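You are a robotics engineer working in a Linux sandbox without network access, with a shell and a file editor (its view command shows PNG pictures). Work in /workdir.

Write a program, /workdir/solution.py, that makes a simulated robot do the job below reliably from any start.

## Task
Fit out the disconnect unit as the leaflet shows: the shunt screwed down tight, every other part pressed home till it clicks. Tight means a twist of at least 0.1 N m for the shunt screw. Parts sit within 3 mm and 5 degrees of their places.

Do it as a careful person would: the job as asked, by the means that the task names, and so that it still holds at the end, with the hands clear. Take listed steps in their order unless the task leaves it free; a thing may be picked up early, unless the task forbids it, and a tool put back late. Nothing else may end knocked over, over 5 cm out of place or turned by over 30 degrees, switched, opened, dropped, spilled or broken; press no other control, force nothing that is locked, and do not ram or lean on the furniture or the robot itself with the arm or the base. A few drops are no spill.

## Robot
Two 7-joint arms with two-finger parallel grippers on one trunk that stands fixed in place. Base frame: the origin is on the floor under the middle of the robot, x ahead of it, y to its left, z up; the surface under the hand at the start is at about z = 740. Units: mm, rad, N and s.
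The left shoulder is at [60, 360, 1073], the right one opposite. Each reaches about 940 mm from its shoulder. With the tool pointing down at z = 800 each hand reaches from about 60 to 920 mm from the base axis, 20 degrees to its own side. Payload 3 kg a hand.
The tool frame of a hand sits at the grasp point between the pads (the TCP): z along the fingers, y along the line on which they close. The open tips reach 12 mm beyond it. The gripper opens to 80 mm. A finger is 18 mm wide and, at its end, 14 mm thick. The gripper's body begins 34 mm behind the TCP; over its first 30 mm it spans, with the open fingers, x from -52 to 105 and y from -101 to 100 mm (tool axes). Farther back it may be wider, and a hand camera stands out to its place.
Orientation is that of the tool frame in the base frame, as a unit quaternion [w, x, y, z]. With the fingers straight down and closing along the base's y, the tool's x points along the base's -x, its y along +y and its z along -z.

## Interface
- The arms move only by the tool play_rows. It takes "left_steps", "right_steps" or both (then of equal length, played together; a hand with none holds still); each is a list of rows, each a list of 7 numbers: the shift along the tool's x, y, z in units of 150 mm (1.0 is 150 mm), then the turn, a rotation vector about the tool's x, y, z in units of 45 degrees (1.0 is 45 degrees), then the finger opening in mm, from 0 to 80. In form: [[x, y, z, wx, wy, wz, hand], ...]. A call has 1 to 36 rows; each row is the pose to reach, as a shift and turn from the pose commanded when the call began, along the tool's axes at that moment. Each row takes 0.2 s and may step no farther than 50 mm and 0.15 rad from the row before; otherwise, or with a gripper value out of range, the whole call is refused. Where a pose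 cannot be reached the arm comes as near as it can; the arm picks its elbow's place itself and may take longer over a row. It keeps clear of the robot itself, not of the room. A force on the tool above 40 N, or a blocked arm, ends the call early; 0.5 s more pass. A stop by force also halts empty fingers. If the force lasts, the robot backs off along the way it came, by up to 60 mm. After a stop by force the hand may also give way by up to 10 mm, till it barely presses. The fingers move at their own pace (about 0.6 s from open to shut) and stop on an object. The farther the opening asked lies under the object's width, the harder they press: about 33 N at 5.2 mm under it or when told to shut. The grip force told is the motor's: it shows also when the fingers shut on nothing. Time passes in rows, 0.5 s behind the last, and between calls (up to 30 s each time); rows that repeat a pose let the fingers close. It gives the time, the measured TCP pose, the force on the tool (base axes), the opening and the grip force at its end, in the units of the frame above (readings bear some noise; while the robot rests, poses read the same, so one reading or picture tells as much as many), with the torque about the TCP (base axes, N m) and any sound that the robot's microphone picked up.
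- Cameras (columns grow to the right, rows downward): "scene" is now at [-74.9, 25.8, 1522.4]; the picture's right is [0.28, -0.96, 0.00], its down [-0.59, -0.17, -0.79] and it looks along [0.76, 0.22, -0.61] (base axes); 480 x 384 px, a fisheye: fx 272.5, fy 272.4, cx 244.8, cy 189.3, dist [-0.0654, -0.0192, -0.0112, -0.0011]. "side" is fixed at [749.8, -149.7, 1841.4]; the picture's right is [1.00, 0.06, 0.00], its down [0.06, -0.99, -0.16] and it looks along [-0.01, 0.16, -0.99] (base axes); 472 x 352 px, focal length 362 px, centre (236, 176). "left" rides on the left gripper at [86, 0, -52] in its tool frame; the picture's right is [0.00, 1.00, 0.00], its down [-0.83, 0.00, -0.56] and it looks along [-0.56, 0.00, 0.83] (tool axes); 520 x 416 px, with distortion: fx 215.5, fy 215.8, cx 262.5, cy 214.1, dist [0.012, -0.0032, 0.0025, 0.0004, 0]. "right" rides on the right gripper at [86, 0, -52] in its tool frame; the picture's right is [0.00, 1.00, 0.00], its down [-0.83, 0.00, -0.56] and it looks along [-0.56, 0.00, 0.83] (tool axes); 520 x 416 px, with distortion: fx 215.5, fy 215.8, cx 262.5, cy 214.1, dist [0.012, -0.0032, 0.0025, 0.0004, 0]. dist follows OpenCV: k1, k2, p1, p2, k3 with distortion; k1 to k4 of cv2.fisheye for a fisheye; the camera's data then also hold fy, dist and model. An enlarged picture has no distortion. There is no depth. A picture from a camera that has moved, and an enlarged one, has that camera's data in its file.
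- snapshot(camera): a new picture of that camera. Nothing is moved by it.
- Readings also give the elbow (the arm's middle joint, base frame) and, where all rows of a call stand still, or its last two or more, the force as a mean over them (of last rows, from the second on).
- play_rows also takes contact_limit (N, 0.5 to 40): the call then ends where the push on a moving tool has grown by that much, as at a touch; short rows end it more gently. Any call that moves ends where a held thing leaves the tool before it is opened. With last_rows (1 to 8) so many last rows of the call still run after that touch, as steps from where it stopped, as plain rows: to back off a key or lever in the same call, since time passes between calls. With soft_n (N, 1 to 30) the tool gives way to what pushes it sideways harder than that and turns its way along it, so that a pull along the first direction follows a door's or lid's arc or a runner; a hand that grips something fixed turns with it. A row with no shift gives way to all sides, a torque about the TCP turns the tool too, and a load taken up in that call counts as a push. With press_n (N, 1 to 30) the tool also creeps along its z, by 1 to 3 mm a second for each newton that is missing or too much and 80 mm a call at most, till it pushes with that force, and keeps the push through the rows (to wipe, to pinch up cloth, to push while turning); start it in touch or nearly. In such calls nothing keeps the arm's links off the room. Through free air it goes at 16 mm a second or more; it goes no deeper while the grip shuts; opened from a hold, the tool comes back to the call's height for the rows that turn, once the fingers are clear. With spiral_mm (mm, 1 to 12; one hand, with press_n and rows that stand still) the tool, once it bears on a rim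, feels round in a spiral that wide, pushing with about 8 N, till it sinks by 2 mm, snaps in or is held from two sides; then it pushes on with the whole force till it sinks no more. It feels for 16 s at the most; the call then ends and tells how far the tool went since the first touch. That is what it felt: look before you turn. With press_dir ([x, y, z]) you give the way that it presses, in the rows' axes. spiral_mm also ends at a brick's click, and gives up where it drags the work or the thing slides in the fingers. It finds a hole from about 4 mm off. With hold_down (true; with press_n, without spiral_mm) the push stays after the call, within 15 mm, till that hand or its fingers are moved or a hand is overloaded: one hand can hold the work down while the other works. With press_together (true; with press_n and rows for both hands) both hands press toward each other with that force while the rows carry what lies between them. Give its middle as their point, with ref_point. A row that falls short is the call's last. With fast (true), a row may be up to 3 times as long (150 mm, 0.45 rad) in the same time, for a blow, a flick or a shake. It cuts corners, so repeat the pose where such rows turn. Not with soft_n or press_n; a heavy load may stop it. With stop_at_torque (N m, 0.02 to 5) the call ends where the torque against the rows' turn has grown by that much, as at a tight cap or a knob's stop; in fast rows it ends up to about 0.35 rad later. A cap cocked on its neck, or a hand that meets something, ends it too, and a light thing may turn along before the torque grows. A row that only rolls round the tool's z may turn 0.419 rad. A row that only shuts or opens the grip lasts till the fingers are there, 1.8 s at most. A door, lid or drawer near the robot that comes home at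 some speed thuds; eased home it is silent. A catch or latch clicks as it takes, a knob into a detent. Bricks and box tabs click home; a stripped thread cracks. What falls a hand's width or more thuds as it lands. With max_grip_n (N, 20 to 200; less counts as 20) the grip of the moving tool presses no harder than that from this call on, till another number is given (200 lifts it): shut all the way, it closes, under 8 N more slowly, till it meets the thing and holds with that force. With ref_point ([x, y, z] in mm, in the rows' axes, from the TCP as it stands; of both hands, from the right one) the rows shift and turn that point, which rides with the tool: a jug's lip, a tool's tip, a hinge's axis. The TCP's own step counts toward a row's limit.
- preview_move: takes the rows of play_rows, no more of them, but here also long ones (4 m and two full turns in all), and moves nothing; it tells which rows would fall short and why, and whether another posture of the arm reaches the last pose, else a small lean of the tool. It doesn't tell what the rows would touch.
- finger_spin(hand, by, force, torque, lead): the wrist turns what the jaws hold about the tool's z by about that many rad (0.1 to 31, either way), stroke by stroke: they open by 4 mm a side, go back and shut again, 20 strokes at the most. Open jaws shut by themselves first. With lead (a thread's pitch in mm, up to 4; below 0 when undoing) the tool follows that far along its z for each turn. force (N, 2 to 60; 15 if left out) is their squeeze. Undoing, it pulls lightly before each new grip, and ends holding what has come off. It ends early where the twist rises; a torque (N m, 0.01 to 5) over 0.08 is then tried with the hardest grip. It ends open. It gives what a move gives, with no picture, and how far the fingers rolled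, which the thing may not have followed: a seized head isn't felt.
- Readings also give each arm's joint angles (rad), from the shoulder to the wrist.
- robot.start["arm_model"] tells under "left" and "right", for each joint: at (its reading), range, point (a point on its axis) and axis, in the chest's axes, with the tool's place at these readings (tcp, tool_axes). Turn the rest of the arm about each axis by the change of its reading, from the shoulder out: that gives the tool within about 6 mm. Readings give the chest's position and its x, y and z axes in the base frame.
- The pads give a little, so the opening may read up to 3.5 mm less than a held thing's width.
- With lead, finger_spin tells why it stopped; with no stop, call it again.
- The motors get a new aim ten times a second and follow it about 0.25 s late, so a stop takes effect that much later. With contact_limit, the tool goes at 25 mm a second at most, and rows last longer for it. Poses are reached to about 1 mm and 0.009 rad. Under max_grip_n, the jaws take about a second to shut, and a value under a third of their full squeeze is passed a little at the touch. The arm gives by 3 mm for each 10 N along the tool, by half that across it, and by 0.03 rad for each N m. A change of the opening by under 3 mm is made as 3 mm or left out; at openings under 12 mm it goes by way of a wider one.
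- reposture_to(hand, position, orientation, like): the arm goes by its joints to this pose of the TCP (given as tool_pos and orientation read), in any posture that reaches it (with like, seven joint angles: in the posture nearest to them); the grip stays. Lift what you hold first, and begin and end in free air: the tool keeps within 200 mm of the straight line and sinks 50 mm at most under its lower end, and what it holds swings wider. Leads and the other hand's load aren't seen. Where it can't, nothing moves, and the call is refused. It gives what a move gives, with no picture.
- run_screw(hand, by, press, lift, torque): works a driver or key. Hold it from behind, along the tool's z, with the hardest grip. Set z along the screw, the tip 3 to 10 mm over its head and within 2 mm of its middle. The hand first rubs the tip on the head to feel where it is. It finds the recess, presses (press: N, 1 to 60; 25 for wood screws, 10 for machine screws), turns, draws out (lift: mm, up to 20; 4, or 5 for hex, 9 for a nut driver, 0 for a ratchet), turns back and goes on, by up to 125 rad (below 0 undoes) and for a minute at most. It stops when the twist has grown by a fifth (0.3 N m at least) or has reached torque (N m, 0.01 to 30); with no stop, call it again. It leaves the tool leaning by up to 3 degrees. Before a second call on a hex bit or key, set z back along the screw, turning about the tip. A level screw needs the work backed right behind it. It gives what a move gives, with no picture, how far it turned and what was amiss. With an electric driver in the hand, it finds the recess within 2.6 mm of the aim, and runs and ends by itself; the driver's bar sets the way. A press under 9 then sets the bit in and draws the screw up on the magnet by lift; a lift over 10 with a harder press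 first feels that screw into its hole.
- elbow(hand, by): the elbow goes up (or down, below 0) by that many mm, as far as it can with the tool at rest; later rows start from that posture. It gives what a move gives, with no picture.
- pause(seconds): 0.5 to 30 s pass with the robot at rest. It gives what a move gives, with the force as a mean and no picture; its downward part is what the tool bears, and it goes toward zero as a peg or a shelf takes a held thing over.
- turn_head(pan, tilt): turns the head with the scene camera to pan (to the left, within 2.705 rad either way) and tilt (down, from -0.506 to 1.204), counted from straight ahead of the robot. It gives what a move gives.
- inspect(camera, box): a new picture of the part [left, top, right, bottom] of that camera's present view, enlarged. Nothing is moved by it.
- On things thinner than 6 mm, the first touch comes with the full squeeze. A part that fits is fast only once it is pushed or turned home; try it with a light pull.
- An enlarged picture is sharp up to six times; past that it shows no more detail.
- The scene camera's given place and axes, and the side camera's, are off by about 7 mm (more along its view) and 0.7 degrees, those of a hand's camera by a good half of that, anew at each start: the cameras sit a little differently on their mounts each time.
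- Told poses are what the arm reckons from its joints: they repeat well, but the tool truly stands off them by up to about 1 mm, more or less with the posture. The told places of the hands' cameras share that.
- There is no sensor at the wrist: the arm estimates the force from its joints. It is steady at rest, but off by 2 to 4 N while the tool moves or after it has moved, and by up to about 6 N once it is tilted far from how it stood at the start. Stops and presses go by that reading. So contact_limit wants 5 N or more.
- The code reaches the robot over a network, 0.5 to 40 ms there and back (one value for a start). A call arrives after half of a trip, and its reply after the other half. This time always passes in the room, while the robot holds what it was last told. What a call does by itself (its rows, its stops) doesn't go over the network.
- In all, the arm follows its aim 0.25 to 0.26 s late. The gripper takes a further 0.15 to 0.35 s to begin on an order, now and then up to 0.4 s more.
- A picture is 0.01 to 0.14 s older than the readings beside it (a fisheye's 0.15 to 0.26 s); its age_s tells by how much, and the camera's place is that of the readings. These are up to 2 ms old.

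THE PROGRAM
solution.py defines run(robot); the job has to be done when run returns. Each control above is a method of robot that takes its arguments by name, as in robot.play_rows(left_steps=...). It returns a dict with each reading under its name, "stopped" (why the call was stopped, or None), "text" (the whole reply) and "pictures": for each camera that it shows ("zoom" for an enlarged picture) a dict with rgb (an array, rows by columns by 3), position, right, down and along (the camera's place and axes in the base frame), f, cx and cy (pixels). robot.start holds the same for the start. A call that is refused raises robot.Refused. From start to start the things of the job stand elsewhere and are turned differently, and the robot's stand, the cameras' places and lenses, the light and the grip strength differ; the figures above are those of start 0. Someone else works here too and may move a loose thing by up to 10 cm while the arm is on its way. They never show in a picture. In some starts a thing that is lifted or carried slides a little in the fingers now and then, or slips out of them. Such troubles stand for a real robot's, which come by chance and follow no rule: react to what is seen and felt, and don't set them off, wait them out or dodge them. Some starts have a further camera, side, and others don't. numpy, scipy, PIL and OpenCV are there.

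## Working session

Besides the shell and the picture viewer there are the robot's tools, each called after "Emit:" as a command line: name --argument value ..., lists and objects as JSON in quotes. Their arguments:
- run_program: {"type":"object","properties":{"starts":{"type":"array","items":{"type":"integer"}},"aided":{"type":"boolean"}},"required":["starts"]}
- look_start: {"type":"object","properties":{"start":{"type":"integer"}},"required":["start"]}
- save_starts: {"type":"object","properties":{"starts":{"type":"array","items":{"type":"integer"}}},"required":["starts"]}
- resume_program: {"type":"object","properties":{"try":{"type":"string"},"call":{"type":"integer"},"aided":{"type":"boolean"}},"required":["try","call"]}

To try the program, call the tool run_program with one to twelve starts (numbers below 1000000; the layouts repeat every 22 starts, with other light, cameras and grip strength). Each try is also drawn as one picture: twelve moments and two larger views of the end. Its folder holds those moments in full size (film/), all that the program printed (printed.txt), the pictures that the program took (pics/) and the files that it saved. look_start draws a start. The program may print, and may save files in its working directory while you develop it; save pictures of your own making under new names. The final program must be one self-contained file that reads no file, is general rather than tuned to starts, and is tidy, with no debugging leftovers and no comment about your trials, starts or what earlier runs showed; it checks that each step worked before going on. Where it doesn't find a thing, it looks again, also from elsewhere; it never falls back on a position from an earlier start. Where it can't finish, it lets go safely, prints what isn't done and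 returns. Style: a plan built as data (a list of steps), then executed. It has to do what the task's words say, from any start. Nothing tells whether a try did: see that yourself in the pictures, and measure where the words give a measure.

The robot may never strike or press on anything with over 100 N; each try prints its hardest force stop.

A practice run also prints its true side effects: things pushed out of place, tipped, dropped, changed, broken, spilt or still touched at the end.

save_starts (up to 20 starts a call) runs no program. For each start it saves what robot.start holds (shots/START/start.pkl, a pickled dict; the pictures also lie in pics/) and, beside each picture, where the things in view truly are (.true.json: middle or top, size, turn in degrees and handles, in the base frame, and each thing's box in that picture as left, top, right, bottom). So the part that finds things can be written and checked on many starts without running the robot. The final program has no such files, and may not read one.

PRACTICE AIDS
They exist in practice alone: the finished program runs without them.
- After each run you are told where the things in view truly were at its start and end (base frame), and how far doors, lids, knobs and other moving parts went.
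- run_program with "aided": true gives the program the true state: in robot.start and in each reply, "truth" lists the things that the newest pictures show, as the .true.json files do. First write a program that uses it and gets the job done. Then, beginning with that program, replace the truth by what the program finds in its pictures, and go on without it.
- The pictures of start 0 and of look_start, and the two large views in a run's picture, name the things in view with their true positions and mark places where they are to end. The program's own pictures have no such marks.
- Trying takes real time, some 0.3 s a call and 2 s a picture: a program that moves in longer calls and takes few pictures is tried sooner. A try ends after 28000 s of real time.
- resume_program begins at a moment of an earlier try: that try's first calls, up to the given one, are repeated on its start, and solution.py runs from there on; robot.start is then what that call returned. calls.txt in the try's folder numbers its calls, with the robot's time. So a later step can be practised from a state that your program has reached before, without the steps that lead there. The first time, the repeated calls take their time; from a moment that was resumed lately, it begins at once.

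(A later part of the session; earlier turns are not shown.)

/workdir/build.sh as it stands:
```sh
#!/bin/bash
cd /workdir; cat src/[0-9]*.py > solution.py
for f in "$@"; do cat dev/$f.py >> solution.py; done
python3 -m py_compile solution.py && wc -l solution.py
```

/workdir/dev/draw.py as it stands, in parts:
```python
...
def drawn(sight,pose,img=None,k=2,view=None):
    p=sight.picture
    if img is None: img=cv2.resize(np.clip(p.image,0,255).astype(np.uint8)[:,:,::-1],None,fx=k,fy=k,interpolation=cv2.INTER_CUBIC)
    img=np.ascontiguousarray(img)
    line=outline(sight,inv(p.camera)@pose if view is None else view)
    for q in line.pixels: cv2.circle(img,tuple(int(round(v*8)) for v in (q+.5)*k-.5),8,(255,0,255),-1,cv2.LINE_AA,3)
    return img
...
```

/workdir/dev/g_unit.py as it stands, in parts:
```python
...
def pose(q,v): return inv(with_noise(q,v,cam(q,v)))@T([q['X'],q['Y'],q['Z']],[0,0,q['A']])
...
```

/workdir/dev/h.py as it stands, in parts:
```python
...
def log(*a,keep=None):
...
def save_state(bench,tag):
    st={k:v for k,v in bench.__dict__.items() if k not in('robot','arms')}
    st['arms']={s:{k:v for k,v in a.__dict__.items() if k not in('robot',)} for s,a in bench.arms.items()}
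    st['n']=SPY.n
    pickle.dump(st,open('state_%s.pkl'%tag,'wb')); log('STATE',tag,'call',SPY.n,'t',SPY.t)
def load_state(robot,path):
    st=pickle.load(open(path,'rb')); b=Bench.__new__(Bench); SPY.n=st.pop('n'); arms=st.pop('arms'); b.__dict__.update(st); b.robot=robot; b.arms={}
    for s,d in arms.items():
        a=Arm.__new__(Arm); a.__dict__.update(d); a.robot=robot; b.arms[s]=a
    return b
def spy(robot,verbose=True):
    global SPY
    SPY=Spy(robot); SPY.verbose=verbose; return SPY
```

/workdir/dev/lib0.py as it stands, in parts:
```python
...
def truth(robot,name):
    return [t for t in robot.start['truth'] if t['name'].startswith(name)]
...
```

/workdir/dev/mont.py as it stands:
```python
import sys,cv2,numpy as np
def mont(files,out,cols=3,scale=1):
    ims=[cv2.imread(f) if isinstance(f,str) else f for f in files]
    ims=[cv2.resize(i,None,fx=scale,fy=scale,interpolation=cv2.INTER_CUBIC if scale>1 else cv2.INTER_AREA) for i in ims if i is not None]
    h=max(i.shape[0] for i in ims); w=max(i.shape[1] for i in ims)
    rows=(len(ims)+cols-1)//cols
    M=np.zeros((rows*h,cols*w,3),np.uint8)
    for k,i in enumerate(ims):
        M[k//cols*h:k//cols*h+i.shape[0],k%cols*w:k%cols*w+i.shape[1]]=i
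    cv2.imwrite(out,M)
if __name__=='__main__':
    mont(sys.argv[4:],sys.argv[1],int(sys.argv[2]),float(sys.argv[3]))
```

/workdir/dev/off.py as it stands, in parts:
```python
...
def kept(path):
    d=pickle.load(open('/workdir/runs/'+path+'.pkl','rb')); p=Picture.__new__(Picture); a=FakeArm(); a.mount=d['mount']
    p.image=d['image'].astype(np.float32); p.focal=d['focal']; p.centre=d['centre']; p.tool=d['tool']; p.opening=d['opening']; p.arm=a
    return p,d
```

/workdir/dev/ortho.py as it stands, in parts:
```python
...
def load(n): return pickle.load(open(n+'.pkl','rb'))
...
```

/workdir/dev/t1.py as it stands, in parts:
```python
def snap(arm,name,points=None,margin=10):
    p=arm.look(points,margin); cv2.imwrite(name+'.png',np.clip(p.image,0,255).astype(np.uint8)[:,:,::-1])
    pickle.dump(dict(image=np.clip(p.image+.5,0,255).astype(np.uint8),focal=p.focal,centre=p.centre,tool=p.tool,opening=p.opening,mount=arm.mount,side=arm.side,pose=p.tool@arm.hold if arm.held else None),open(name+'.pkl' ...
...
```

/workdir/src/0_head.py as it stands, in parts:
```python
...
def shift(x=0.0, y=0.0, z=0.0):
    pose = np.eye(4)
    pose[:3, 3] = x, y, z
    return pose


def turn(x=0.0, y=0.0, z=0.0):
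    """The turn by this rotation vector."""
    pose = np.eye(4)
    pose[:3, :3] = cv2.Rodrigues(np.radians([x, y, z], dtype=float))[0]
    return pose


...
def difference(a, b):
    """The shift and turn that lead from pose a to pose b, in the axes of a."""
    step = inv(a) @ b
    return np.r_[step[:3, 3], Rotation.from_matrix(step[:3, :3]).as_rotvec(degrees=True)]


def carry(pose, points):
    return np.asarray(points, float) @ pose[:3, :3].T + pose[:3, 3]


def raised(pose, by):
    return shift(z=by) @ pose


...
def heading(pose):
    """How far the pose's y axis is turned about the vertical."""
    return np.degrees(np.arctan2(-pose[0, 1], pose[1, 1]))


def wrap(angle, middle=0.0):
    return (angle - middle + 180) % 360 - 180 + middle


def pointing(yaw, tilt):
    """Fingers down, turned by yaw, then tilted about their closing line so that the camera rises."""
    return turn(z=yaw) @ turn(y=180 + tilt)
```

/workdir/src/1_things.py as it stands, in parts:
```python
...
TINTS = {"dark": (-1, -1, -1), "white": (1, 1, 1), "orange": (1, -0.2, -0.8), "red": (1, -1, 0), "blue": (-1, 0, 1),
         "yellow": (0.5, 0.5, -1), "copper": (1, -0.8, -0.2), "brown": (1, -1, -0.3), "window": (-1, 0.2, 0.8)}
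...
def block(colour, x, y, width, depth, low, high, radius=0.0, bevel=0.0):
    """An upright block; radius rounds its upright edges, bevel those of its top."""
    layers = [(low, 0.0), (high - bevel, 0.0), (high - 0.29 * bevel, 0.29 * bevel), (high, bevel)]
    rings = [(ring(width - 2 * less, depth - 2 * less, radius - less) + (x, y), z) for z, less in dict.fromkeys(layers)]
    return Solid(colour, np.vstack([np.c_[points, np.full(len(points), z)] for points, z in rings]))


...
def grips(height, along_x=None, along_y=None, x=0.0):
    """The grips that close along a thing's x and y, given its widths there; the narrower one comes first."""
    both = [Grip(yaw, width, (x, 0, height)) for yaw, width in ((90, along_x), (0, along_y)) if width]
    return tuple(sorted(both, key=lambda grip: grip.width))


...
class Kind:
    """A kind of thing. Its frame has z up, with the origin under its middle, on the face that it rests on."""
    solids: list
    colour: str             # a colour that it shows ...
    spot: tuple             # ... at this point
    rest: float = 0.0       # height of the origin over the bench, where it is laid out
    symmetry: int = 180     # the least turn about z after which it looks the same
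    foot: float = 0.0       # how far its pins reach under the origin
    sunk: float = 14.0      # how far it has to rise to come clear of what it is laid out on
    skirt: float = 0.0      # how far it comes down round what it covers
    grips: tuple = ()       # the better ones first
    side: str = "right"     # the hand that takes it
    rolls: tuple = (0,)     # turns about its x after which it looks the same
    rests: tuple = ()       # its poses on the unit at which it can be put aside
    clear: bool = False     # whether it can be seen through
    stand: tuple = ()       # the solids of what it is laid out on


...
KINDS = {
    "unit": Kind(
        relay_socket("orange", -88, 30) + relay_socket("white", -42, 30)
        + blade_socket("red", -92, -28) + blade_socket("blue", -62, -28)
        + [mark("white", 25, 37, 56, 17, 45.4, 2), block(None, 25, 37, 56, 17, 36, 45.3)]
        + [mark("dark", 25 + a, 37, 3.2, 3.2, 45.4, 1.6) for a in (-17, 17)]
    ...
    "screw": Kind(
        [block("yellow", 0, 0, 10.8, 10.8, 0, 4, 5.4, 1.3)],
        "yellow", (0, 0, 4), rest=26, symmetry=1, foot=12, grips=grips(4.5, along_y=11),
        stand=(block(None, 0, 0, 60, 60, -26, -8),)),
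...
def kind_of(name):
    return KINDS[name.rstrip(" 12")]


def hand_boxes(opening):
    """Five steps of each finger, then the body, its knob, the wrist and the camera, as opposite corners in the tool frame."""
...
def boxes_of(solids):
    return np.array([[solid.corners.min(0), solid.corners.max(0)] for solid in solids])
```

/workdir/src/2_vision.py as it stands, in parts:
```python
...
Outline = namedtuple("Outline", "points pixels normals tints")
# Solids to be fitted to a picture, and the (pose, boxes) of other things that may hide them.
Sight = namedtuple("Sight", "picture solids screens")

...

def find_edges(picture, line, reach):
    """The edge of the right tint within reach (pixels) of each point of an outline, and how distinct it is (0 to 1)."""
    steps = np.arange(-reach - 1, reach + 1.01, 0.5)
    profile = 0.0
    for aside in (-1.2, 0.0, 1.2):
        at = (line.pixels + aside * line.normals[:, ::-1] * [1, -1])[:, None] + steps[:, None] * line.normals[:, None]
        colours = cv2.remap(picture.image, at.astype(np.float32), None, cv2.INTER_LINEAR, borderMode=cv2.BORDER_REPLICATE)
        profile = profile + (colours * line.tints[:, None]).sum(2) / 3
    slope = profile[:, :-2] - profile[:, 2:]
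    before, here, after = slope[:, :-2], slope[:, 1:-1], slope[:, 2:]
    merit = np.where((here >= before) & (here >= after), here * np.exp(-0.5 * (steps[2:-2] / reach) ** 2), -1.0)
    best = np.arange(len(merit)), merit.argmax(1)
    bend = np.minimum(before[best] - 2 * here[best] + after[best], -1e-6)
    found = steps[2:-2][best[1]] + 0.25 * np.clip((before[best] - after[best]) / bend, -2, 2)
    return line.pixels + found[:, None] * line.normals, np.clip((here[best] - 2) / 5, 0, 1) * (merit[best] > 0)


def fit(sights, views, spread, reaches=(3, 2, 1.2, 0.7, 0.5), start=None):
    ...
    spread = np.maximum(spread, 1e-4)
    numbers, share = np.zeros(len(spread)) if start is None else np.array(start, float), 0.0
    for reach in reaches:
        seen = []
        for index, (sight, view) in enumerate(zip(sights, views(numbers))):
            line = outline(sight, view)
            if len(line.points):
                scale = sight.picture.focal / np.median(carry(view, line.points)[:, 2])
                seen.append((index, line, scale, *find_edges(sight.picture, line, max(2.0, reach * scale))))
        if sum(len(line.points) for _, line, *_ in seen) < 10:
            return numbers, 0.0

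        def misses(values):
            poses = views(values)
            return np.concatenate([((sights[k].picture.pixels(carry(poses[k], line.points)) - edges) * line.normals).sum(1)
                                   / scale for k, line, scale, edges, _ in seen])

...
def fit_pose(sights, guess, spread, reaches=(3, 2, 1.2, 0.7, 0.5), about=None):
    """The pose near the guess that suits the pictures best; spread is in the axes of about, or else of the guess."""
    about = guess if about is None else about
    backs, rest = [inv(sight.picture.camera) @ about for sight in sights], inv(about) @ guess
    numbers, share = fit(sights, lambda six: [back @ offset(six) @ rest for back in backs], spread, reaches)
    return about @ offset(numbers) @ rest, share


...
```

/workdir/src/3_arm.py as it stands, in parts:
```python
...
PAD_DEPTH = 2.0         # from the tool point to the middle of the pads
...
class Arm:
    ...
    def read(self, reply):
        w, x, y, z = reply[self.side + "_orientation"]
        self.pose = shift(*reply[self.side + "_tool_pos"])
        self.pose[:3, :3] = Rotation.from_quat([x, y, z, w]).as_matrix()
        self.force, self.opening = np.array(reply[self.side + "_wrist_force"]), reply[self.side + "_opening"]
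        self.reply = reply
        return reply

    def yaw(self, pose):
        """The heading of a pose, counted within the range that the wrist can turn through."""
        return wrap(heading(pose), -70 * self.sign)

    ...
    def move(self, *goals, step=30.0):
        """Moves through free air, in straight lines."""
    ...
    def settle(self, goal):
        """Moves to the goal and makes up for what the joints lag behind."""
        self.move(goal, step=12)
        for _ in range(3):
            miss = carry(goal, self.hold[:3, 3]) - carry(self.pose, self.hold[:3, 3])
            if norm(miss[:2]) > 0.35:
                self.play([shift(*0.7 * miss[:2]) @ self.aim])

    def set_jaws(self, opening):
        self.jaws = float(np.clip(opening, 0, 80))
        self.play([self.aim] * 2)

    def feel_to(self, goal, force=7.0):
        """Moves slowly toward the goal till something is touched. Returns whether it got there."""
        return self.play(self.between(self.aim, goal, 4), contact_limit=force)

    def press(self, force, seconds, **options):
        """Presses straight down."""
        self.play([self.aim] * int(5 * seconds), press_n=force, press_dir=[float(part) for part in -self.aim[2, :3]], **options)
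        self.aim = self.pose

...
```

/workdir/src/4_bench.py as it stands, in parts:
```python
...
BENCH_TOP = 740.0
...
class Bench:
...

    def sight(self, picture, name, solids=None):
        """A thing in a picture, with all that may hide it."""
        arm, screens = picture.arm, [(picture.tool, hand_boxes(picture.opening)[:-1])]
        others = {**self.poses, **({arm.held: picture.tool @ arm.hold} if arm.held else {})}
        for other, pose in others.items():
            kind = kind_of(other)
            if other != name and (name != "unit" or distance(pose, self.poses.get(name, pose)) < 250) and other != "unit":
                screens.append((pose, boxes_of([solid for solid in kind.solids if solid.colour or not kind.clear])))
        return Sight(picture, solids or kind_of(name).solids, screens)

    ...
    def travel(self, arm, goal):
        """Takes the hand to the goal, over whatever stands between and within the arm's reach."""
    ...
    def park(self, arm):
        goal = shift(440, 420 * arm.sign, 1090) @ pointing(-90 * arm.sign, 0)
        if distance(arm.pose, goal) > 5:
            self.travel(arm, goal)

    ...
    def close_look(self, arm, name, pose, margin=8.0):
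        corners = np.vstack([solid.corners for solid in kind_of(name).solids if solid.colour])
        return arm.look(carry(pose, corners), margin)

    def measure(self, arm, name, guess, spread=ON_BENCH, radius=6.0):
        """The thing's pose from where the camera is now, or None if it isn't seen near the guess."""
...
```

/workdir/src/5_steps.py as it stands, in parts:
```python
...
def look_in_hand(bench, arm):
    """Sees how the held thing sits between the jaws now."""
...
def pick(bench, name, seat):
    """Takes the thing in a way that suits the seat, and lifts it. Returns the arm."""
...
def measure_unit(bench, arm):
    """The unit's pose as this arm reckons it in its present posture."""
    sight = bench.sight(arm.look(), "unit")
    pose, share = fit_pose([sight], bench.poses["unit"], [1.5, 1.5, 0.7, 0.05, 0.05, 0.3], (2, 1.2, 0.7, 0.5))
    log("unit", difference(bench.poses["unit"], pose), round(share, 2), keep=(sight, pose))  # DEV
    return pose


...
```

Emit:
resume_program --try "runs/014_start2" --call 67 --aided true

```text
start 2: the program ran to its end; ended at 139 s after 41 calls; force stops 0; side effects: none; picture: runs/017_start2/film.png
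truly, at the start (base frame, mm): copper shunt middle [886.0, -204.0, 750.0], turned -103.0 degrees; shunt screw middle [643.0, -297.0, 762.0], turned -74.0 degrees; shunt screw middle [651.0, -326.0, 762.0], turned -74.0 degrees; cartridge fuse middle [626.0, -237.0, 771.0], turned -74.0 degrees; precharge resistor middle [700.0, 171.0, 761.0], turned -74.0 degrees; precharge relay middle [650.0, 350.0, 765.0], turned -74.0 degrees; heater relay middle [663.0, 302.0, 765.0], turned -74.0 degrees; large blade fuse middle [676.0, 255.0, 763.0], turned -74.0 degrees; large blade fuse middle [685.0, 223.0, 763.0], turned -74.0 degrees; clear cover middle [832.0, 270.0, 776.0], turned -91.0 degrees; service plug middle [664.0, -370.0, 771.0], turned -74.0 degrees; fuse holder middle [643.0, -297.0, 755.0], turned -74.0 degrees; relay holder middle [676.0, 255.0, 749.0], turned -74.0 degrees; electric cross screwdriver middle [851.0, -426.0, 899.0], turned -84.0 degrees; tool block middle [852.0, -425.0, 775.0], turned -84.0 degrees
truly, at the end (base frame, mm): copper shunt middle [733.0, -55.0, 798.0], turned -90.0 degrees; shunt screw middle [733.0, -29.0, 796.0], turned -134.0 degrees; shunt screw middle [733.0, -81.0, 796.0], turned -83.0 degrees; cartridge fuse middle [626.0, -237.0, 771.0], turned -74.0 degrees; precharge resistor middle [700.0, 171.0, 761.0], turned -74.0 degrees; precharge relay middle [650.0, 350.0, 765.0], turned -74.0 degrees; heater relay middle [663.0, 302.0, 765.0], turned -74.0 degrees; large blade fuse middle [676.0, 255.0, 763.0], turned -74.0 degrees; large blade fuse middle [685.0, 223.0, 763.0], turned -74.0 degrees; clear cover middle [832.0, 270.0, 776.0], turned -91.0 degrees; service plug middle [664.0, -370.0, 771.0], turned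 -74.0 degrees; fuse holder middle [643.0, -297.0, 755.0], turned -74.0 degrees; relay holder middle [676.0, 255.0, 749.0], turned -74.0 degrees; leaflet middle [1081.0, -46.0, 873.0], turned -86.0 degrees; electric cross screwdriver middle [851.0, -426.0, 899.0], turned -84.0 degrees; tool block middle [852.0, -425.0, 775.0], turned -84.0 degrees
[{'name': 'copper shunt', 'centre': [733.0, -55.0, 798.0], 'yaw': -90.0, 'tilt': 0, 'foot_top_z': [788.0, 807.0]}, {'name': 'shunt screw', 'centre': [733.0, -29.0, 796.0], 'yaw': -134.0, 'tilt': 0, 'foot_top_z': [788.0, 804.0]}, {'name': 'shunt screw', 'centre': [733.0, -81.0, 796.0], 'yaw': -83.0, 'tilt': 0, 'foot_top_z': [788.0, 804.0]}]
```

```bash
cd /workdir && cut -c1-150 runs/017_start2/trace.txt | head -32; cd runs/017_start2; python3 ../../dev/mont.py ../../view/m1.png 4 0.5 k001.jpg k002.jpg k003.jpg 1.png
```

```text
  [68] 97.6 play_rows r  p[652.1, -326.9, 819.2] F[-1.4, -0.6, -0.1] o19.5 g0.0 
  [69] 98.4 play_rows r  p[654.3, -326.2, 819.1] F[-1.1, 0.5, -1.0] o19.5 g0.1 
seen screw 1 [-3.25  1.83  0.09  0.    0.   -0.05] tool [ 650.6  -325.04  774.59    0.   -177.    104.59] 11
  [71] 99.2 play_rows r  p[650.7, -324.5, 799.2] F[-0.9, 0.4, 0.0] o19.5 g0.1 
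  [72] 101.1 play_rows r {'contact_limit': 10} p[651.2, -325.2, 774.4] F[-0.4, 0.0, 0.9] o19.5 g0.1 
  [73] 102.4 play_rows r  p[651.1, -325.1, 774.6] F[-0.9, 0.0, 0.4] o10.1 g29.3 
  [74] 103.5 play_rows r  p[650.9, -324.3, 791.5] F[-0.1, -1.4, -0.3] o10.1 g29.2 
  [75] 104.4 play_rows r  p[651.0, -324.3, 821.7] F[0.3, -1.2, -1.0] o10.1 g28.6 
in hand screw 1 [ 0.27 -0.22  0.46  0.03 -0.92  0.01] 0.68 k001
  [77] 108.0 play_rows r  p[734.2, -80.6, 843.8] F[-0.5, -1.1, 1.1] o10.1 g28.9 
  [78] 108.7 play_rows r  p[735.3, -80.0, 846.0] F[-0.6, -0.9, 0.7] o10.1 g29.1 
in hand screw 1 [-0.13 -0.09  0.15  0.02 -0.69  0.  ] 0.59 k002
unit [ 0.14 -0.73  0.    0.    0.01 -0.28] 0.98 k003
  [81] 109.8 play_rows r  p[733.9, -80.7, 825.8] F[-0.7, -0.3, 1.0] o10.1 g29.3 
  [82] 110.5 play_rows r  p[733.8, -80.8, 825.8] F[-0.5, -0.4, 1.0] o10.1 g29.3 
  [83] 111.2 play_rows r  p[732.8, -80.3, 825.4] F[-0.9, -1.4, 0.1] o10.1 g29.5 
  [84] 111.9 play_rows r  p[733.1, -81.2, 825.5] F[-1.5, -0.4, 0.6] o10.1 g29.1 
  [85] 113.5 play_rows r {'contact_limit': 7.0} p[733.0, -80.7, 807.8] F[-3.6, -1.4, 2.5] o9.8 g29.1 
lowered [-0.16 -0.01 -1.03] [-3.6 -1.4  2.5]
laid screw 1 [-0.16 -0.01 -1.03]
  [86] 115.2 play_rows r  p[733.0, -80.7, 807.8] F[-0.3, -0.6, -0.9] o14.8 g0.1 
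  [87] 116.3 play_rows r  p[733.5, -80.6, 825.4] F[-0.4, -0.9, -1.0] o14.8 g0.0 
  [88] 117.0 play_rows r  p[732.9, -80.9, 850.1] F[0.5, -0.5, -1.1] o14.8 g0.0 
  [90] 121.9 play_rows r  p[645.1, -297.1, 821.7] F[-0.7, -0.8, 0.7] o19.9 g0.0 
  [91] 122.6 play_rows r  p[645.3, -297.2, 819.8] F[-0.1, 1.1, -0.1] o19.9 g0.1 
seen screw 2 [-2.71  0.93  0.03 -0.   -0.   -0.25] tool [ 642.52 -296.78  774.53   -0.   -180.    149.67] 11
  [93] 123.6 play_rows r  p[641.9, -296.9, 798.8] F[0.0, -1.0, -0.6] o19.9 g0.2 
  [94] 125.5 play_rows r {'contact_limit': 10} p[641.9, -296.7, 774.7] F[-1.1, -0.3, 0.5] o19.9 g0.1 
  [95] 126.8 play_rows r  p[641.9, -296.7, 774.6] F[-1.0, -0.3, 0.7] o9.8 g28.9 
  [96] 127.9 play_rows r  p[641.9, -296.5, 791.2] F[0.1, -1.4, -1.0] o9.8 g28.4 
  [97] 128.9 play_rows r  p[642.6, -296.6, 820.9] F[0.0, 0.4, -0.3] o9.8 g28.6 
in hand screw 2 [-0.52  0.17 -0.27 -0.04 -0.93 -0.  ] 0.63 k004
```

View /workdir/view/m1.png

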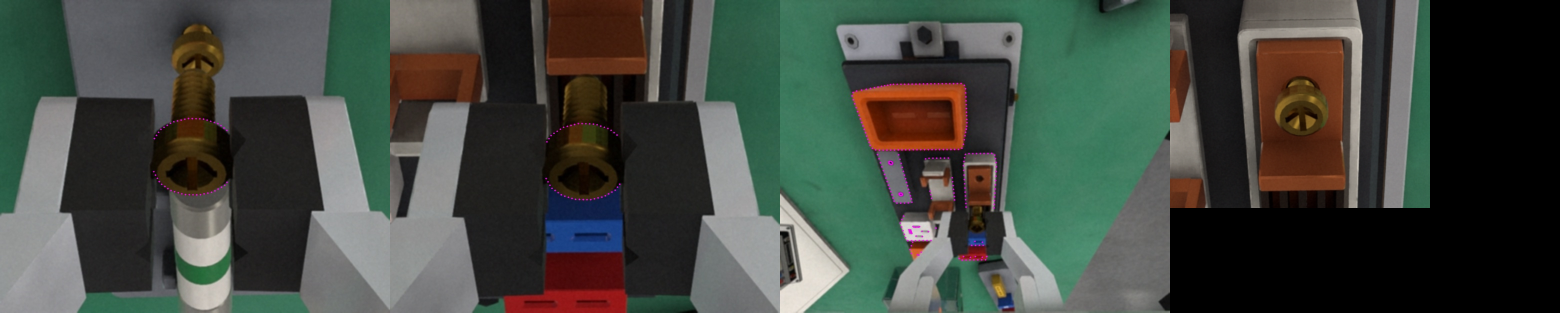

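```bash
cd /workdir && cat > src/6_driver.py <<'E'
# ---------------------------------------------------------------- the driver

MEETING = shift(650, -100, BENCH_TOP + 85)          # where the driver's tip is while it passes from hand to hand
FROM_BEHIND = shift(z=198 + PAD_DEPTH) @ pointing(0, 0)     # the right hand's working grip, in the driver's frame
FROM_ASIDE = shift(z=135) @ pointing(-90, -90) @ shift(z=-PAD_DEPTH)    # the left hand's grip at the meeting


def squared(pose, yaw):
    """The driver's pose, turned by quarter turns so that its heading is nearest to this one."""
    return pose @ turn(z=90 * round(wrap(yaw - heading(pose)) / 90))


def hand_over(bench, giver, taker, grip):
    """The taker grips the driver, with its tool at grip in the driver's frame; the giver lets go and draws back."""
    guess = giver.pose @ giver.hold
    taker.move(guess @ grip @ shift(z=-45))
    sight = bench.sight(bench.close_look(taker, "driver", guess), "driver")
    sight.screens.append((giver.pose, hand_boxes(giver.opening)))
    seen, share = fit_pose([sight], guess, [2, 2, 2, 1, 1, 1], (5, 3, 2, 1.2, 0.7), about=giver.pose)
    log("meeting", taker.side, difference(guess, seen), round(share, 2), keep=(sight, seen))  # DEV
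    taker.move(seen @ grip, step=12)
    taker.set_jaws(0)
    taker.held, taker.hold = "driver", inv(taker.pose) @ seen
    giver.held = None
    giver.set_jaws(72)
    giver.move(giver.aim @ shift(z=-45), step=15)


def regrip_driver(bench, grip):
    """The right hand gets a new grip on the driver while the left one holds it from the side."""
    right, left = bench.arms["right"], bench.arms["left"]
    quarters = [MEETING @ turn(z=angle) for angle in (0, 90, 180, 270)]
    meeting = min(quarters, key=lambda pose: abs(right.yaw(pose @ inv(right.hold)) - 180))
    grip = min((pose @ inv(MEETING) @ MEETING for pose in [turn(z=angle) @ grip for angle in (0, 90, 180, 270)]),
               key=lambda turned: abs(right.yaw(meeting @ turned) - 180))
    bench.travel(right, meeting @ inv(right.hold))
    left.jaws = 72.0
    bench.travel(left, shift(y=250) @ MEETING @ FROM_ASIDE)
    hand_over(bench, right, left, inv(meeting) @ MEETING @ FROM_ASIDE)
    hand_over(bench, left, right, grip)
    left.move(shift(y=250) @ MEETING @ FROM_ASIDE)
    bench.park(left)
    look_in_hand(bench, right)


def take_driver(bench):
    arm = pick(bench, "driver", None)
    look_in_hand(bench, arm)
    regrip_driver(bench, FROM_BEHIND)


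def over_screw(bench, arm, name, yaw):
    head = bench.poses[name]
    upright = turn(z=yaw - heading(inv(arm.hold)))
    bench.travel(arm, shift(*head[:3, 3]) @ shift(z=22) @ upright @ inv(arm.hold))
    look_in_hand(bench, arm)
    seen = bench.measure(arm, name, head, [2, 2, 0.3, 1, 1, 0.01], 4)
    log("screw", difference(head, seen))  # DEV
    arm.settle(shift(*carry(seen, (0, 0, 4))) @ shift(z=4) @ upright @ inv(arm.hold))
    return seen


E
cat > dev/t3.py <<'E'
def run(robot):
    robot=spy(robot,False); b=load_state(robot,'/workdir/runs/017_start2/state_screws.pkl')
    R=b.arms['right']
    take_driver(b)
    save_state(b,'inline')
    def state():
        T=truth(robot.snapshot(camera='right'),'shaft','shunt screw')
        print('  tip',(R.pose@R.hold)[:3,3],R.force,[(t['centre'],t['yaw'],t['tilt']) if 'yaw' in t else (t['pivot'],t['now']) for t in T])
    seen=over_screw(b,R,'screw 1',180); state(); snap(R,'a',carry(seen,[[0,0,-10],[0,0,14]]))
    save_state(b,'over1')
    R.read(robot.run_screw(hand='right',by=80,press=12,lift=4,torque=1)); R.aim=R.pose; print(R.reply['time_s'],R.reply['text'].split('head pan')[1]); state()
    R.move(raised(R.aim,20)); snap(R,'b',carry(seen,[[0,0,-10],[0,0,14]]))
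    seen=over_screw(b,R,'screw 2',180); state(); snap(R,'c',carry(seen,[[0,0,-10],[0,0,14]]))
    save_state(b,'over2')
    R.feel_to(raised(R.aim,-10),5); state()
    for i in range(5):
        R.press(12,2); print(R.reply['time_s'],R.reply['right_ft_torque'],R.reply['text'].split('head pan')[1][20:]); state()
    R.move(raised(R.aim,20)); snap(R,'d',carry(seen,[[0,0,-10],[0,0,14]])); state()
E
./build.sh draw h snap t3; grep STATE runs/017_start2/trace.txt
```

```text
1153 solution.py
STATE screws call 107 t 138.7
```

Emit:
resume_program --try "runs/017_start2" --call 107 --aided true

```text
start 2: the program crashed; ended at 182 s after 30 calls; force stops 0; side effects: du driver power is still touched; picture: runs/018_start2/film.png
truly, at the start (base frame, mm): copper shunt middle [886.0, -204.0, 750.0], turned -103.0 degrees; shunt screw middle [643.0, -297.0, 762.0], turned -74.0 degrees; shunt screw middle [651.0, -326.0, 762.0], turned -74.0 degrees; cartridge fuse middle [626.0, -237.0, 771.0], turned -74.0 degrees; precharge resistor middle [700.0, 171.0, 761.0], turned -74.0 degrees; precharge relay middle [650.0, 350.0, 765.0], turned -74.0 degrees; heater relay middle [663.0, 302.0, 765.0], turned -74.0 degrees; large blade fuse middle [676.0, 255.0, 763.0], turned -74.0 degrees; large blade fuse middle [685.0, 223.0, 763.0], turned -74.0 degrees; clear cover middle [832.0, 270.0, 776.0], turned -91.0 degrees; service plug middle [664.0, -370.0, 771.0], turned -74.0 degrees; fuse holder middle [643.0, -297.0, 755.0], turned -74.0 degrees; relay holder middle [676.0, 255.0, 749.0], turned -74.0 degrees; electric cross screwdriver middle [851.0, -426.0, 899.0], turned -84.0 degrees; tool block middle [852.0, -425.0, 775.0], turned -84.0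 degrees
truly, at the end (base frame, mm): copper shunt middle [733.0, -55.0, 798.0], turned -90.0 degrees; shunt screw middle [733.0, -29.0, 796.0], turned -134.0 degrees; shunt screw middle [733.0, -81.0, 796.0], turned -83.0 degrees; cartridge fuse middle [626.0, -237.0, 771.0], turned -74.0 degrees; precharge resistor middle [700.0, 171.0, 761.0], turned -74.0 degrees; precharge relay middle [650.0, 350.0, 765.0], turned -74.0 degrees; heater relay middle [663.0, 302.0, 765.0], turned -74.0 degrees; large blade fuse middle [676.0, 255.0, 763.0], turned -74.0 degrees; large blade fuse middle [685.0, 223.0, 763.0], turned -74.0 degrees; clear cover middle [832.0, 270.0, 776.0], turned -91.0 degrees; service plug middle [664.0, -370.0, 771.0], turned -74.0 degrees; electric cross screwdriver middle [734.0, -80.0, 975.0], turned -90.0 degrees; way bar (green end pushed in: it drives in; red: o middle [729.0, -80.0, 924.0], slid to 5.0 (shut -5.0, open 5.0); electric cross screwdriver shaft middle [734.0, -81.0, 871.0], turned to 0.0 degrees (shut 0.0, open 360.0); fuse holder middle [643.0, -297.0, 755.0], turned -74.0 degrees; leaflet middle [1081.0, -46.0, 873.0], turned -86.0 degrees
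truly, parts that move: way bar (green end pushed in: it drives in; red: o slides from -5 (shut) to 5 (open) mm: 5 at the start, 5 to 5 on the way, 5 at the end; electric cross screwdriver shaft turns from 0 (shut) to 360 (open) degrees: 0 at the start, 0 to 0 on the way, 0 at the end
Traceback (most recent call last):
  File "solution.py", line 1144, in run
    seen=over_screw(b,R,'screw 1',180); state(); snap(R,'a',carry(seen,[[0,0,-10],[0,0,14]]))
  File "solution.py", line 1068, in over_screw
    log("screw", difference(head, seen))  # DEV
                 ~~~~~~~~~~^^^^^^^^^^^^
  File "solution.py", line 44, in difference
    step = inv(a) @ b
           ~~~~~~~^~~
ValueError: matmul: Input operand 1 does not have enough dimensions (has 0, gufunc core with signature (n?,k),(k,m?)->(n?,m?) requires 1)
```

```bash
cd /workdir/dev && cat > o13.py <<'E'
from o8 import *
ims=[]
class B: pass
for tint in ((0.5,0.5,-1),(0,.75,-.9),(-.3,1,-.7),(-.15,.85,-.8)):
    TINTS['yellow']=tint; out=[]
    for n in ('1','2','k001','k002','k004','k005'):
        p,d=kept('017_start2/'+n); st=pickle.load(open('../runs/017_start2/state_screws.pkl','rb'))
        pose=d['pose'] if d['pose'] is not None else raised(st['poses']['screw '+n],0)
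        sol=[block('yellow',0,0,10.8,10.8,0,4,5.4,1.3)]+[block('yellow',0,0,6,6,-12,0,3)]*(n[0]=='k')
        scr=d.get('screens',[(st['poses']['shunt'],boxes_of(KINDS['shunt'].solids))])
        s=Sight(p,sol,scr); q,sh=fit_pose([s],pose,[2,2,.5,1,3,.01]); out.append('%.2f %s'%(sh,difference(pose,q)[[0,1,2,4]].round(1)))
        if tint==(-.15,.85,-.8): ims.append(drawn(s,q,k=1)[60:330,130:400])
    print(tint,*out,sep=' | ')
mont(ims,'../view/m1.png',6,1)
E
python3 o13.py
```

```text
(0.5, 0.5, -1) | 0.32 [ 0.1 -1.6 -0.1 -0.1] | 0.42 [ 1.5 -1.5 -0.1  0.3] | 0.68 [ 0.1 -0.   0.   0.9] | 0.59 [ 0.  -0.1  0.   0.9] | 0.69 [-0.2  0.1 -0.2  1.1] | 0.70 [-0.2  0.3 -0.2  1.9]
(0, 0.75, -0.9) | 0.27 [ 0.  -1.6 -0.1 -0. ] | 0.44 [ 1.5 -1.4 -0.1  0.2] | 0.69 [ 0.2 -0.   0.   1.3] | 0.52 [ 0.  -0.   0.   0.6] | 0.31 [-0.1  0.  -0.1  0.7] | 0.52 [-0.3  0.5 -0.1  2. ]
(-0.3, 1, -0.7) | 0.42 [ 0.  -1.5 -0.1  0.1] | 0.45 [ 1.5 -1.3 -0.1  0.1] | 0.21 [ 0.  -0.1  0.   0.6] | 0.47 [ 0.  -0.   0.   0.5] | 0.16 [ 0.4  2.2  0.1 -0.3] | 0.57 [-0.6  0.5  0.1  0.4]
(-0.15, 0.85, -0.8) | 0.30 [ 0.  -1.5 -0.1  0. ] | 0.45 [ 1.5 -1.4 -0.1  0.2] | 0.51 [ 0.1 -0.   0.   1.1] | 0.48 [ 0.  -0.   0.   0.5] | 0.20 [-0.1  0.1 -0.   0.9] | 0.51 [-0.6  0.5  0.1  0.4]
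```

View /workdir/view/m1.png

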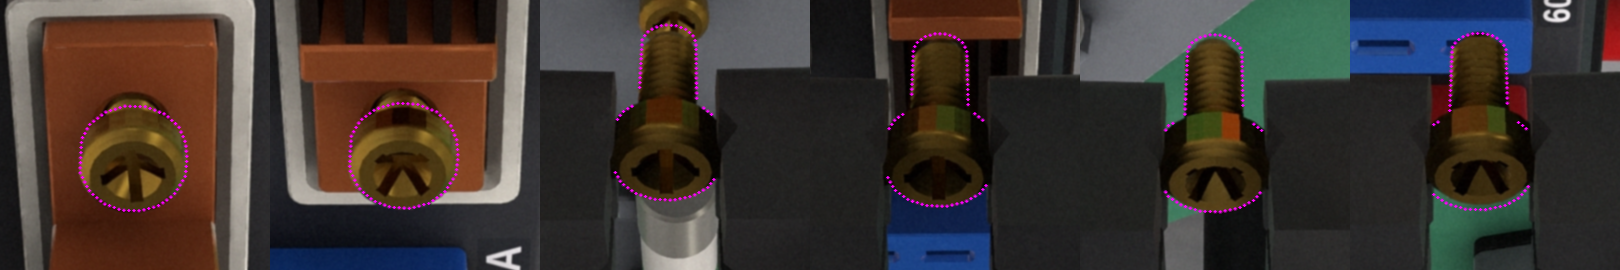

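```bash
cd /workdir && python3 - <<'E'
s=open('/workdir/src/2_vision.py').read()
s=s.replace('''# Solids to be fitted to a picture, and the (pose, boxes) of other things that may hide them.
Sight = namedtuple("Sight", "picture solids screens")''','''# Solids to be fitted to a picture, the (pose, boxes) of things that may hide them, and whether edges of any tint count.
Sight = namedtuple("Sight", "picture solids screens any_tint", defaults=[False])''')
s=s.replace('''def find_edges(picture, line, reach):''','''def find_edges(sight, line, reach):''')
s=s.replace('''        colours = cv2.remap(picture.image, at.astype(np.float32), None, cv2.INTER_LINEAR, borderMode=cv2.BORDER_REPLICATE)
        profile = profile + (colours * line.tints[:, None]).sum(2) / 3
    slope = profile[:, :-2] - profile[:, 2:]
''','''        profile = profile + cv2.remap(sight.picture.image, at.astype(np.float32), None, cv2.INTER_LINEAR,
                                      borderMode=cv2.BORDER_REPLICATE) / 3
    slope = profile[:, :-2] - profile[:, 2:]
    slope = norm(slope, axis=2) if sight.any_tint else (slope * line.tints[:, None]).sum(2)
''')
s=s.replace("find_edges(sight.picture, line,","find_edges(sight, line,")
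open('/workdir/src/2_vision.py','w').write(s)
s=open('/workdir/src/1_things.py').read()
s=s.replace("    clear: bool = False ","    shiny: bool = False     # whether it mirrors what is around it\n    clear: bool = False ")
s=s.replace('''[block("yellow", 0, 0, 10.8, 10.8, 0, 4, 5.4, 1.3)],''','''[block("yellow", 0, 0, 10.5, 10.5, 0, 4, 5.25, 1.3), block("yellow", 0, 0, 5.8, 5.8, -11.6, 0, 2.9)],''')
s=s.replace("grips=grips(4.5, along_y=11),","grips=grips(4.5, along_y=11), shiny=True,")
open('/workdir/src/1_things.py','w').write(s)
s=open('/workdir/src/4_bench.py').read()
s=s.replace("return Sight(picture, solids or kind_of(name).solids, screens)","return Sight(picture, kind_of(name).solids, screens, kind_of(name).shiny)").replace("def sight(self, picture, name, solids=None)","def sight(self, picture, name)")
open('/workdir/src/4_bench.py','w').write(s)
E
cd dev; cat > o13.py <<'E'
from o8 import *
ims=[]
for D,H,bv in ((10.8,4,1.3),(10.5,4,1.3),(10.2,4,1.3),(10.2,4.4,1.3),(10.2,3.6,1.3),(10.2,4,2),(10.2,4,.7),(10,4,1.3)):
    out=[]
    for n in ('1','2','k001','k002','k004','k005'):
        p,d=kept('017_start2/'+n); st=pickle.load(open('../runs/017_start2/state_screws.pkl','rb'))
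        pose=d['pose'] if d['pose'] is not None else raised(st['poses']['screw '+n],0)
        sol=[block('yellow',0,0,D,D,0,H,D/2,bv)]+[block('yellow',0,0,5.8,5.8,-11.6,0,2.9)]*(n[0]=='k')
        scr=d.get('screens',[(st['poses']['shunt'],boxes_of(KINDS['shunt'].solids))])
        s=Sight(p,sol,scr,True); q,sh=fit_pose([s],pose,[2,2,.5,1,3,.01]); out.append('%.2f %s'%(sh,np.r_[(q-pose)[:3,3],difference(pose,q)[4]].round(1)))
        if (D,H,bv)==(10.2,4,1.3): ims.append(drawn(s,q,k=1)[60:330,130:400])
    print((D,H,bv),*out,sep=' | ')
mont(ims,'../view/m1.png',6,1)
E
python3 o13.py
```

```text
(10.8, 4, 1.3) | 0.88 [-0.4 -1.5 -0.1 -0. ] | 0.94 [-0.3 -1.7 -0.2 -1.3] | 0.86 [ 0.1 -0.   0.   1.6] | 0.96 [0.  0.  0.  1.4] | 1.00 [-0.2  0.1 -0.1  0.4] | 1.00 [-0.1  0.2 -0.1  0.5]
(10.5, 4, 1.3) | 0.88 [-0.4 -1.4 -0.  -0.2] | 0.95 [-0.5 -1.8 -0.   0.4] | 0.80 [ 0.2 -0.3  0.2  1.7] | 0.95 [-0.  -0.   0.2  1. ] | 0.98 [-0.1  0.   0.   0.6] | 1.00 [-0.   0.1  0.1  0.7]
(10.2, 4, 1.3) | 0.79 [-0.3 -2.3 -0.1 -0. ] | 0.86 [-0.6 -1.8  0.   1.5] | 0.81 [ 0.3 -0.6 -0.   1.5] | 0.89 [-0.   0.   0.2  0.5] | 0.93 [-0.2  0.   0.1 -0.3] | 0.91 [-0.   0.2  0.1  0. ]
(10.2, 4.4, 1.3) | 0.65 [-0.2 -2.4 -0.1 -0.4] | 0.89 [-0.6 -1.9 -0.1  0.2] | 0.88 [ 0.2 -0.4  0.1  1.7] | 0.91 [-0.  -0.2  0.   1.3] | 0.94 [ 0.1 -0.1 -0.1  0.4] | 0.97 [ 0.   0.  -0.2  1.4]
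(10.2, 3.6, 1.3) | 0.77 [-0.3 -2.3 -0.1 -0.1] | 0.86 [-0.7 -1.6  0.1  2. ] | 0.80 [ 0.2 -0.5 -0.1  1.9] | 0.83 [0.  0.3 0.4 1. ] | 0.92 [-0.4  0.1  0.4 -1.9] | 0.92 [-0.1  0.5  0.3 -1.9]
(10.2, 4, 2) | 0.73 [ 0.2 -1.5 -0.1 -0.4] | 0.84 [-0.7 -1.6  0.1  1.8] | 0.78 [ 0.3 -0.5 -0.1  1.7] | 0.87 [0.1 0.3 0.4 1.1] | 0.90 [-0.4  0.1  0.4 -1.9] | 0.91 [-0.1  0.4  0.3 -1.9]
(10.2, 4, 0.7) | 0.72 [-0.2 -1.9  0.   0.1] | 0.90 [-0.5 -1.9 -0.   0.2] | 0.87 [ 0.2 -0.4  0.2  1.8] | 0.93 [ 0.1 -0.2  0.1  1.7] | 0.94 [-0.   0.  -0.1  1.2] | 0.98 [-0.   0.  -0.1  1.1]
(10, 4, 1.3) | 0.69 [-0.1 -2.5 -0.1  0.2] | 0.89 [-0.7 -1.8  0.1  1.5] | 0.82 [ 0.4 -0.8 -0.1  2.1] | 0.87 [0.2 0.  0.3 1.5] | 0.90 [-0.2  0.1  0.2 -0.5] | 0.92 [-0.1  0.3  0.1 -1.1]
```

View /workdir/view/m1.png

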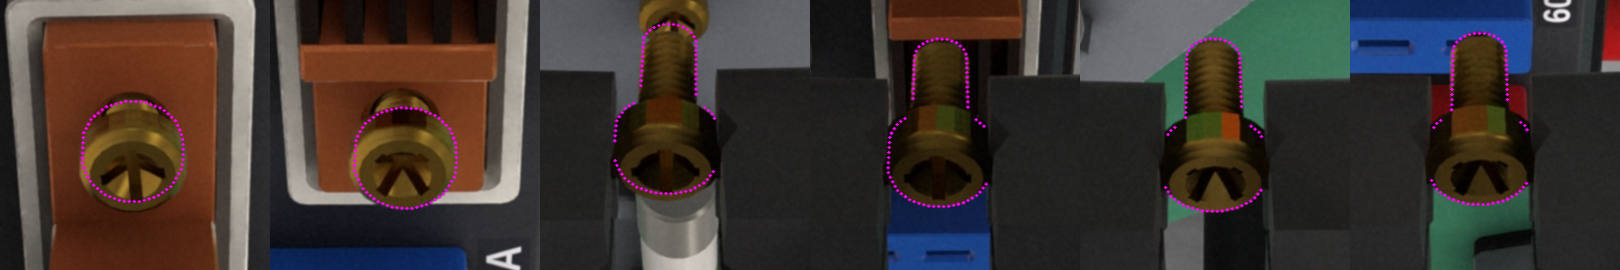

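```bash
cd /workdir && sed -i 's/10.5, 10.5, 0, 4, 5.25, 1.3/10.8, 10.8, 0, 4, 5.4, 1.3/' src/1_things.py && python3 - <<'E'
s=open('/workdir/dev/t3.py').read()
s=s.replace("017_start2/state_screws","018_start2/state_inline").replace("    take_driver(b)\n    save_state(b,'inline')\n","    for n in ('screw 1','screw 2'): b.poses[n]=raised(b.poses[n],-.8)\n")
open('/workdir/dev/t3.py','w').write(s)
E
./build.sh draw h snap t3; grep -E "STATE|meeting|in hand|seen" runs/018_start2/trace.txt
```

```text
1154 solution.py
seen driver [-0.92  5.23  0.43 -0.21 -0.09 -0.43] tool [ 850.17 -425.57  951.4    -0.01 -170.79 -173.65] 42
in hand driver [ 0.36  0.14 -0.2   0.12 -0.15 -0.05] 0.95 k001
meeting left [ 0.62 -1.3   0.04 -0.28  0.05  0.08] 1.0 k002
meeting right [-0.36  1.1  -0.76 -0.04 -0.06 -0.31] 0.97 k003
in hand driver [ 0.94 -0.57  0.54 -0.29  0.06 -0.14] 0.98 k004
STATE inline call 134 t 179.8
in hand driver [ 0.   -0.04 -0.02 -0.03 -0.04  0.  ] 0.98 k005
```

Emit:
resume_program --try "runs/018_start2" --call 134 --aided true

```text
start 2: the program ran to its end; ended at 300 s after 38 calls; force stops 0; side effects: du driver power is still touched; picture: runs/019_start2/film.png
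truly, at the start (base frame, mm): copper shunt middle [886.0, -204.0, 750.0], turned -103.0 degrees; shunt screw middle [643.0, -297.0, 762.0], turned -74.0 degrees; shunt screw middle [651.0, -326.0, 762.0], turned -74.0 degrees; cartridge fuse middle [626.0, -237.0, 771.0], turned -74.0 degrees; precharge resistor middle [700.0, 171.0, 761.0], turned -74.0 degrees; precharge relay middle [650.0, 350.0, 765.0], turned -74.0 degrees; heater relay middle [663.0, 302.0, 765.0], turned -74.0 degrees; large blade fuse middle [676.0, 255.0, 763.0], turned -74.0 degrees; large blade fuse middle [685.0, 223.0, 763.0], turned -74.0 degrees; clear cover middle [832.0, 270.0, 776.0], turned -91.0 degrees; service plug middle [664.0, -370.0, 771.0], turned -74.0 degrees; fuse holder middle [643.0, -297.0, 755.0], turned -74.0 degrees; relay holder middle [676.0, 255.0, 749.0], turned -74.0 degrees; electric cross screwdriver middle [851.0, -426.0, 899.0], turned -84.0 degrees; tool block middle [852.0, -425.0, 775.0], turned -84.0 degrees
truly, at the end (base frame, mm): copper shunt middle [733.0, -55.0, 798.0], turned -90.0 degrees; shunt screw middle [733.0, -29.0, 796.0], turned 143.0 degrees; shunt screw middle [733.0, -81.0, 796.0], turned -83.0 degrees; cartridge fuse middle [626.0, -237.0, 771.0], turned -74.0 degrees; precharge resistor middle [700.0, 171.0, 761.0], turned -74.0 degrees; precharge relay middle [650.0, 350.0, 765.0], turned -74.0 degrees; heater relay middle [663.0, 302.0, 765.0], turned -74.0 degrees; large blade fuse middle [676.0, 255.0, 763.0], turned -74.0 degrees; large blade fuse middle [685.0, 223.0, 763.0], turned -74.0 degrees; clear cover middle [832.0, 270.0, 776.0], turned -91.0 degrees; service plug middle [664.0, -370.0, 771.0], turned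 -74.0 degrees; electric cross screwdriver middle [735.0, -24.0, 968.0], turned -90.0 degrees; way bar (green end pushed in: it drives in; red: o middle [732.0, -24.0, 917.0], slid to 5.0 (shut -5.0, open 5.0); electric cross screwdriver shaft middle [740.0, -25.0, 864.0], turned to -14948.3 degrees (shut 0.0, open 360.0); relay holder middle [676.0, 255.0, 749.0], turned -74.0 degrees; fuse holder middle [643.0, -297.0, 755.0], turned -74.0 degrees
truly, parts that move: way bar (green end pushed in: it drives in; red: o slides from -5 (shut) to 5 (open) mm: 5 at the start, 5 to 5 on the way, 5 at the end; electric cross screwdriver shaft turns from 0 (shut) to 360 (open) degrees: 0 at the start, -14948.3 to 0 on the way, -14948.3 at the end
  tip [730.25 -86.39 807.44] [-0.3 -0.6 -0.5] [([733.0, -29.0, 796.0], -134.0, 0), ([733.0, -81.0, 796.0], -83.0, 0), ([730.0, -87.0, 807.0], 0.0)]
279.3 , tilt: [0.351, 0.873]
turned: 0.0
stopped: the bit has found no recess
  tip [730.66 -88.38 793.46] [-0.8 -0.2 -3. ] [([733.0, -29.0, 796.0], -134.0, 0), ([733.0, -81.0, 796.0], -83.0, 0), ([722.0, -88.0, 793.0], -8761.8)]
  tip [730.6  -21.95 807.33] [ 0.  -1.5 -3.7] [([733.0, -29.0, 796.0], -134.0, 0), ([733.0, -81.0, 796.0], -83.0, 0), ([731.0, -22.0, 807.0], -8761.8)]
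  tip [729.5  -21.45 798.63] [-0.6  0.6 -2.1] [([733.0, -29.0, 796.0], -134.0, 0), ([733.0, -81.0, 796.0], -83.0, 0), ([730.0, -22.0, 798.0], -8761.8)]
288.7 [0.0, -0.55, 0.1] 3]
  tip [735.41 -24.45 794.98] [ 2.  -0.6  8. ] [([733.0, -29.0, 796.0], 137.0, 0), ([733.0, -81.0, 796.0], -83.0, 0), ([741.0, -26.0, 795.0], -9587.7)]
291.2 [-0.32, -0.1, 0.09] 3]
  tip [734.7  -25.55 794.97] [ 0.6 -2.   7.9] [([733.0, -29.0, 796.0], 142.0, 0), ([733.0, -81.0, 796.0], -83.0, 0), ([741.0, -26.0, 795.0], -10753.1)]
293.8 [-0.24, -0.3, 0.07] 3]
  tip [734.5  -25.65 794.87] [-0.7 -3.2  9. ] [([733.0, -29.0, 796.0], 142.0, 0), ([733.0, -81.0, 796.0], -83.0, 0), ([741.0, -27.0, 795.0], -12172.1)]
296.3 [-0.34, -0.27, 0.01] 3]
  tip [734.2  -25.55 794.86] [ 0.3 -1.8  6.8] [([733.0, -29.0, 796.0], 143.0, 0), ([733.0, -81.0, 796.0], -83.0, 0), ([741.0, -27.0, 795.0], -13515.8)]
298.9 [-0.24, -0.34, 0.0] 3]
  tip [733.9  -25.25 794.86] [-1.1 -2.3  7.9] [([733.0, -29.0, 796.0], 143.0, 0), ([733.0, -81.0, 796.0], -83.0, 0), ([741.0, -26.0, 795.0], -14802.5)]
  tip [735.22 -25.86 814.58] [-0.1 -0.6 -4.1] [([733.0, -29.0, 796.0], 143.0, 0), ([733.0, -81.0, 796.0], -83.0, 0), ([742.0, -26.0, 815.0], -14948.3)]
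```

```bash
cd /workdir && python3 - <<'E'
s=open('/workdir/src/6_driver.py').read()
i=s.index('def over_screw')
s=s[:i]+'''def over_screw(bench, arm, seat, yaw):
    upright = turn(z=yaw - heading(inv(arm.hold)))
    bench.travel(arm, shift(*carry(bench.poses["unit"] @ seat, (0, 0, 28))) @ upright @ inv(arm.hold))
    look_in_hand(bench, arm)
    seat = measure_unit(bench, arm) @ seat
    arm.settle(shift(*carry(seat, (0, 0, 9))) @ upright @ inv(arm.hold))
    return seat


'''
open('/workdir/src/6_driver.py','w').write(s)
s=open('/workdir/dev/t3.py').read()
s=s.replace("'screw 1',180","shift(31,-37,59),180").replace("'screw 2',180","shift(-21,-37,59),180")
open('/workdir/dev/t3.py','w').write(s)
E
./build.sh draw h snap t3
```

```text
1152 solution.py
```

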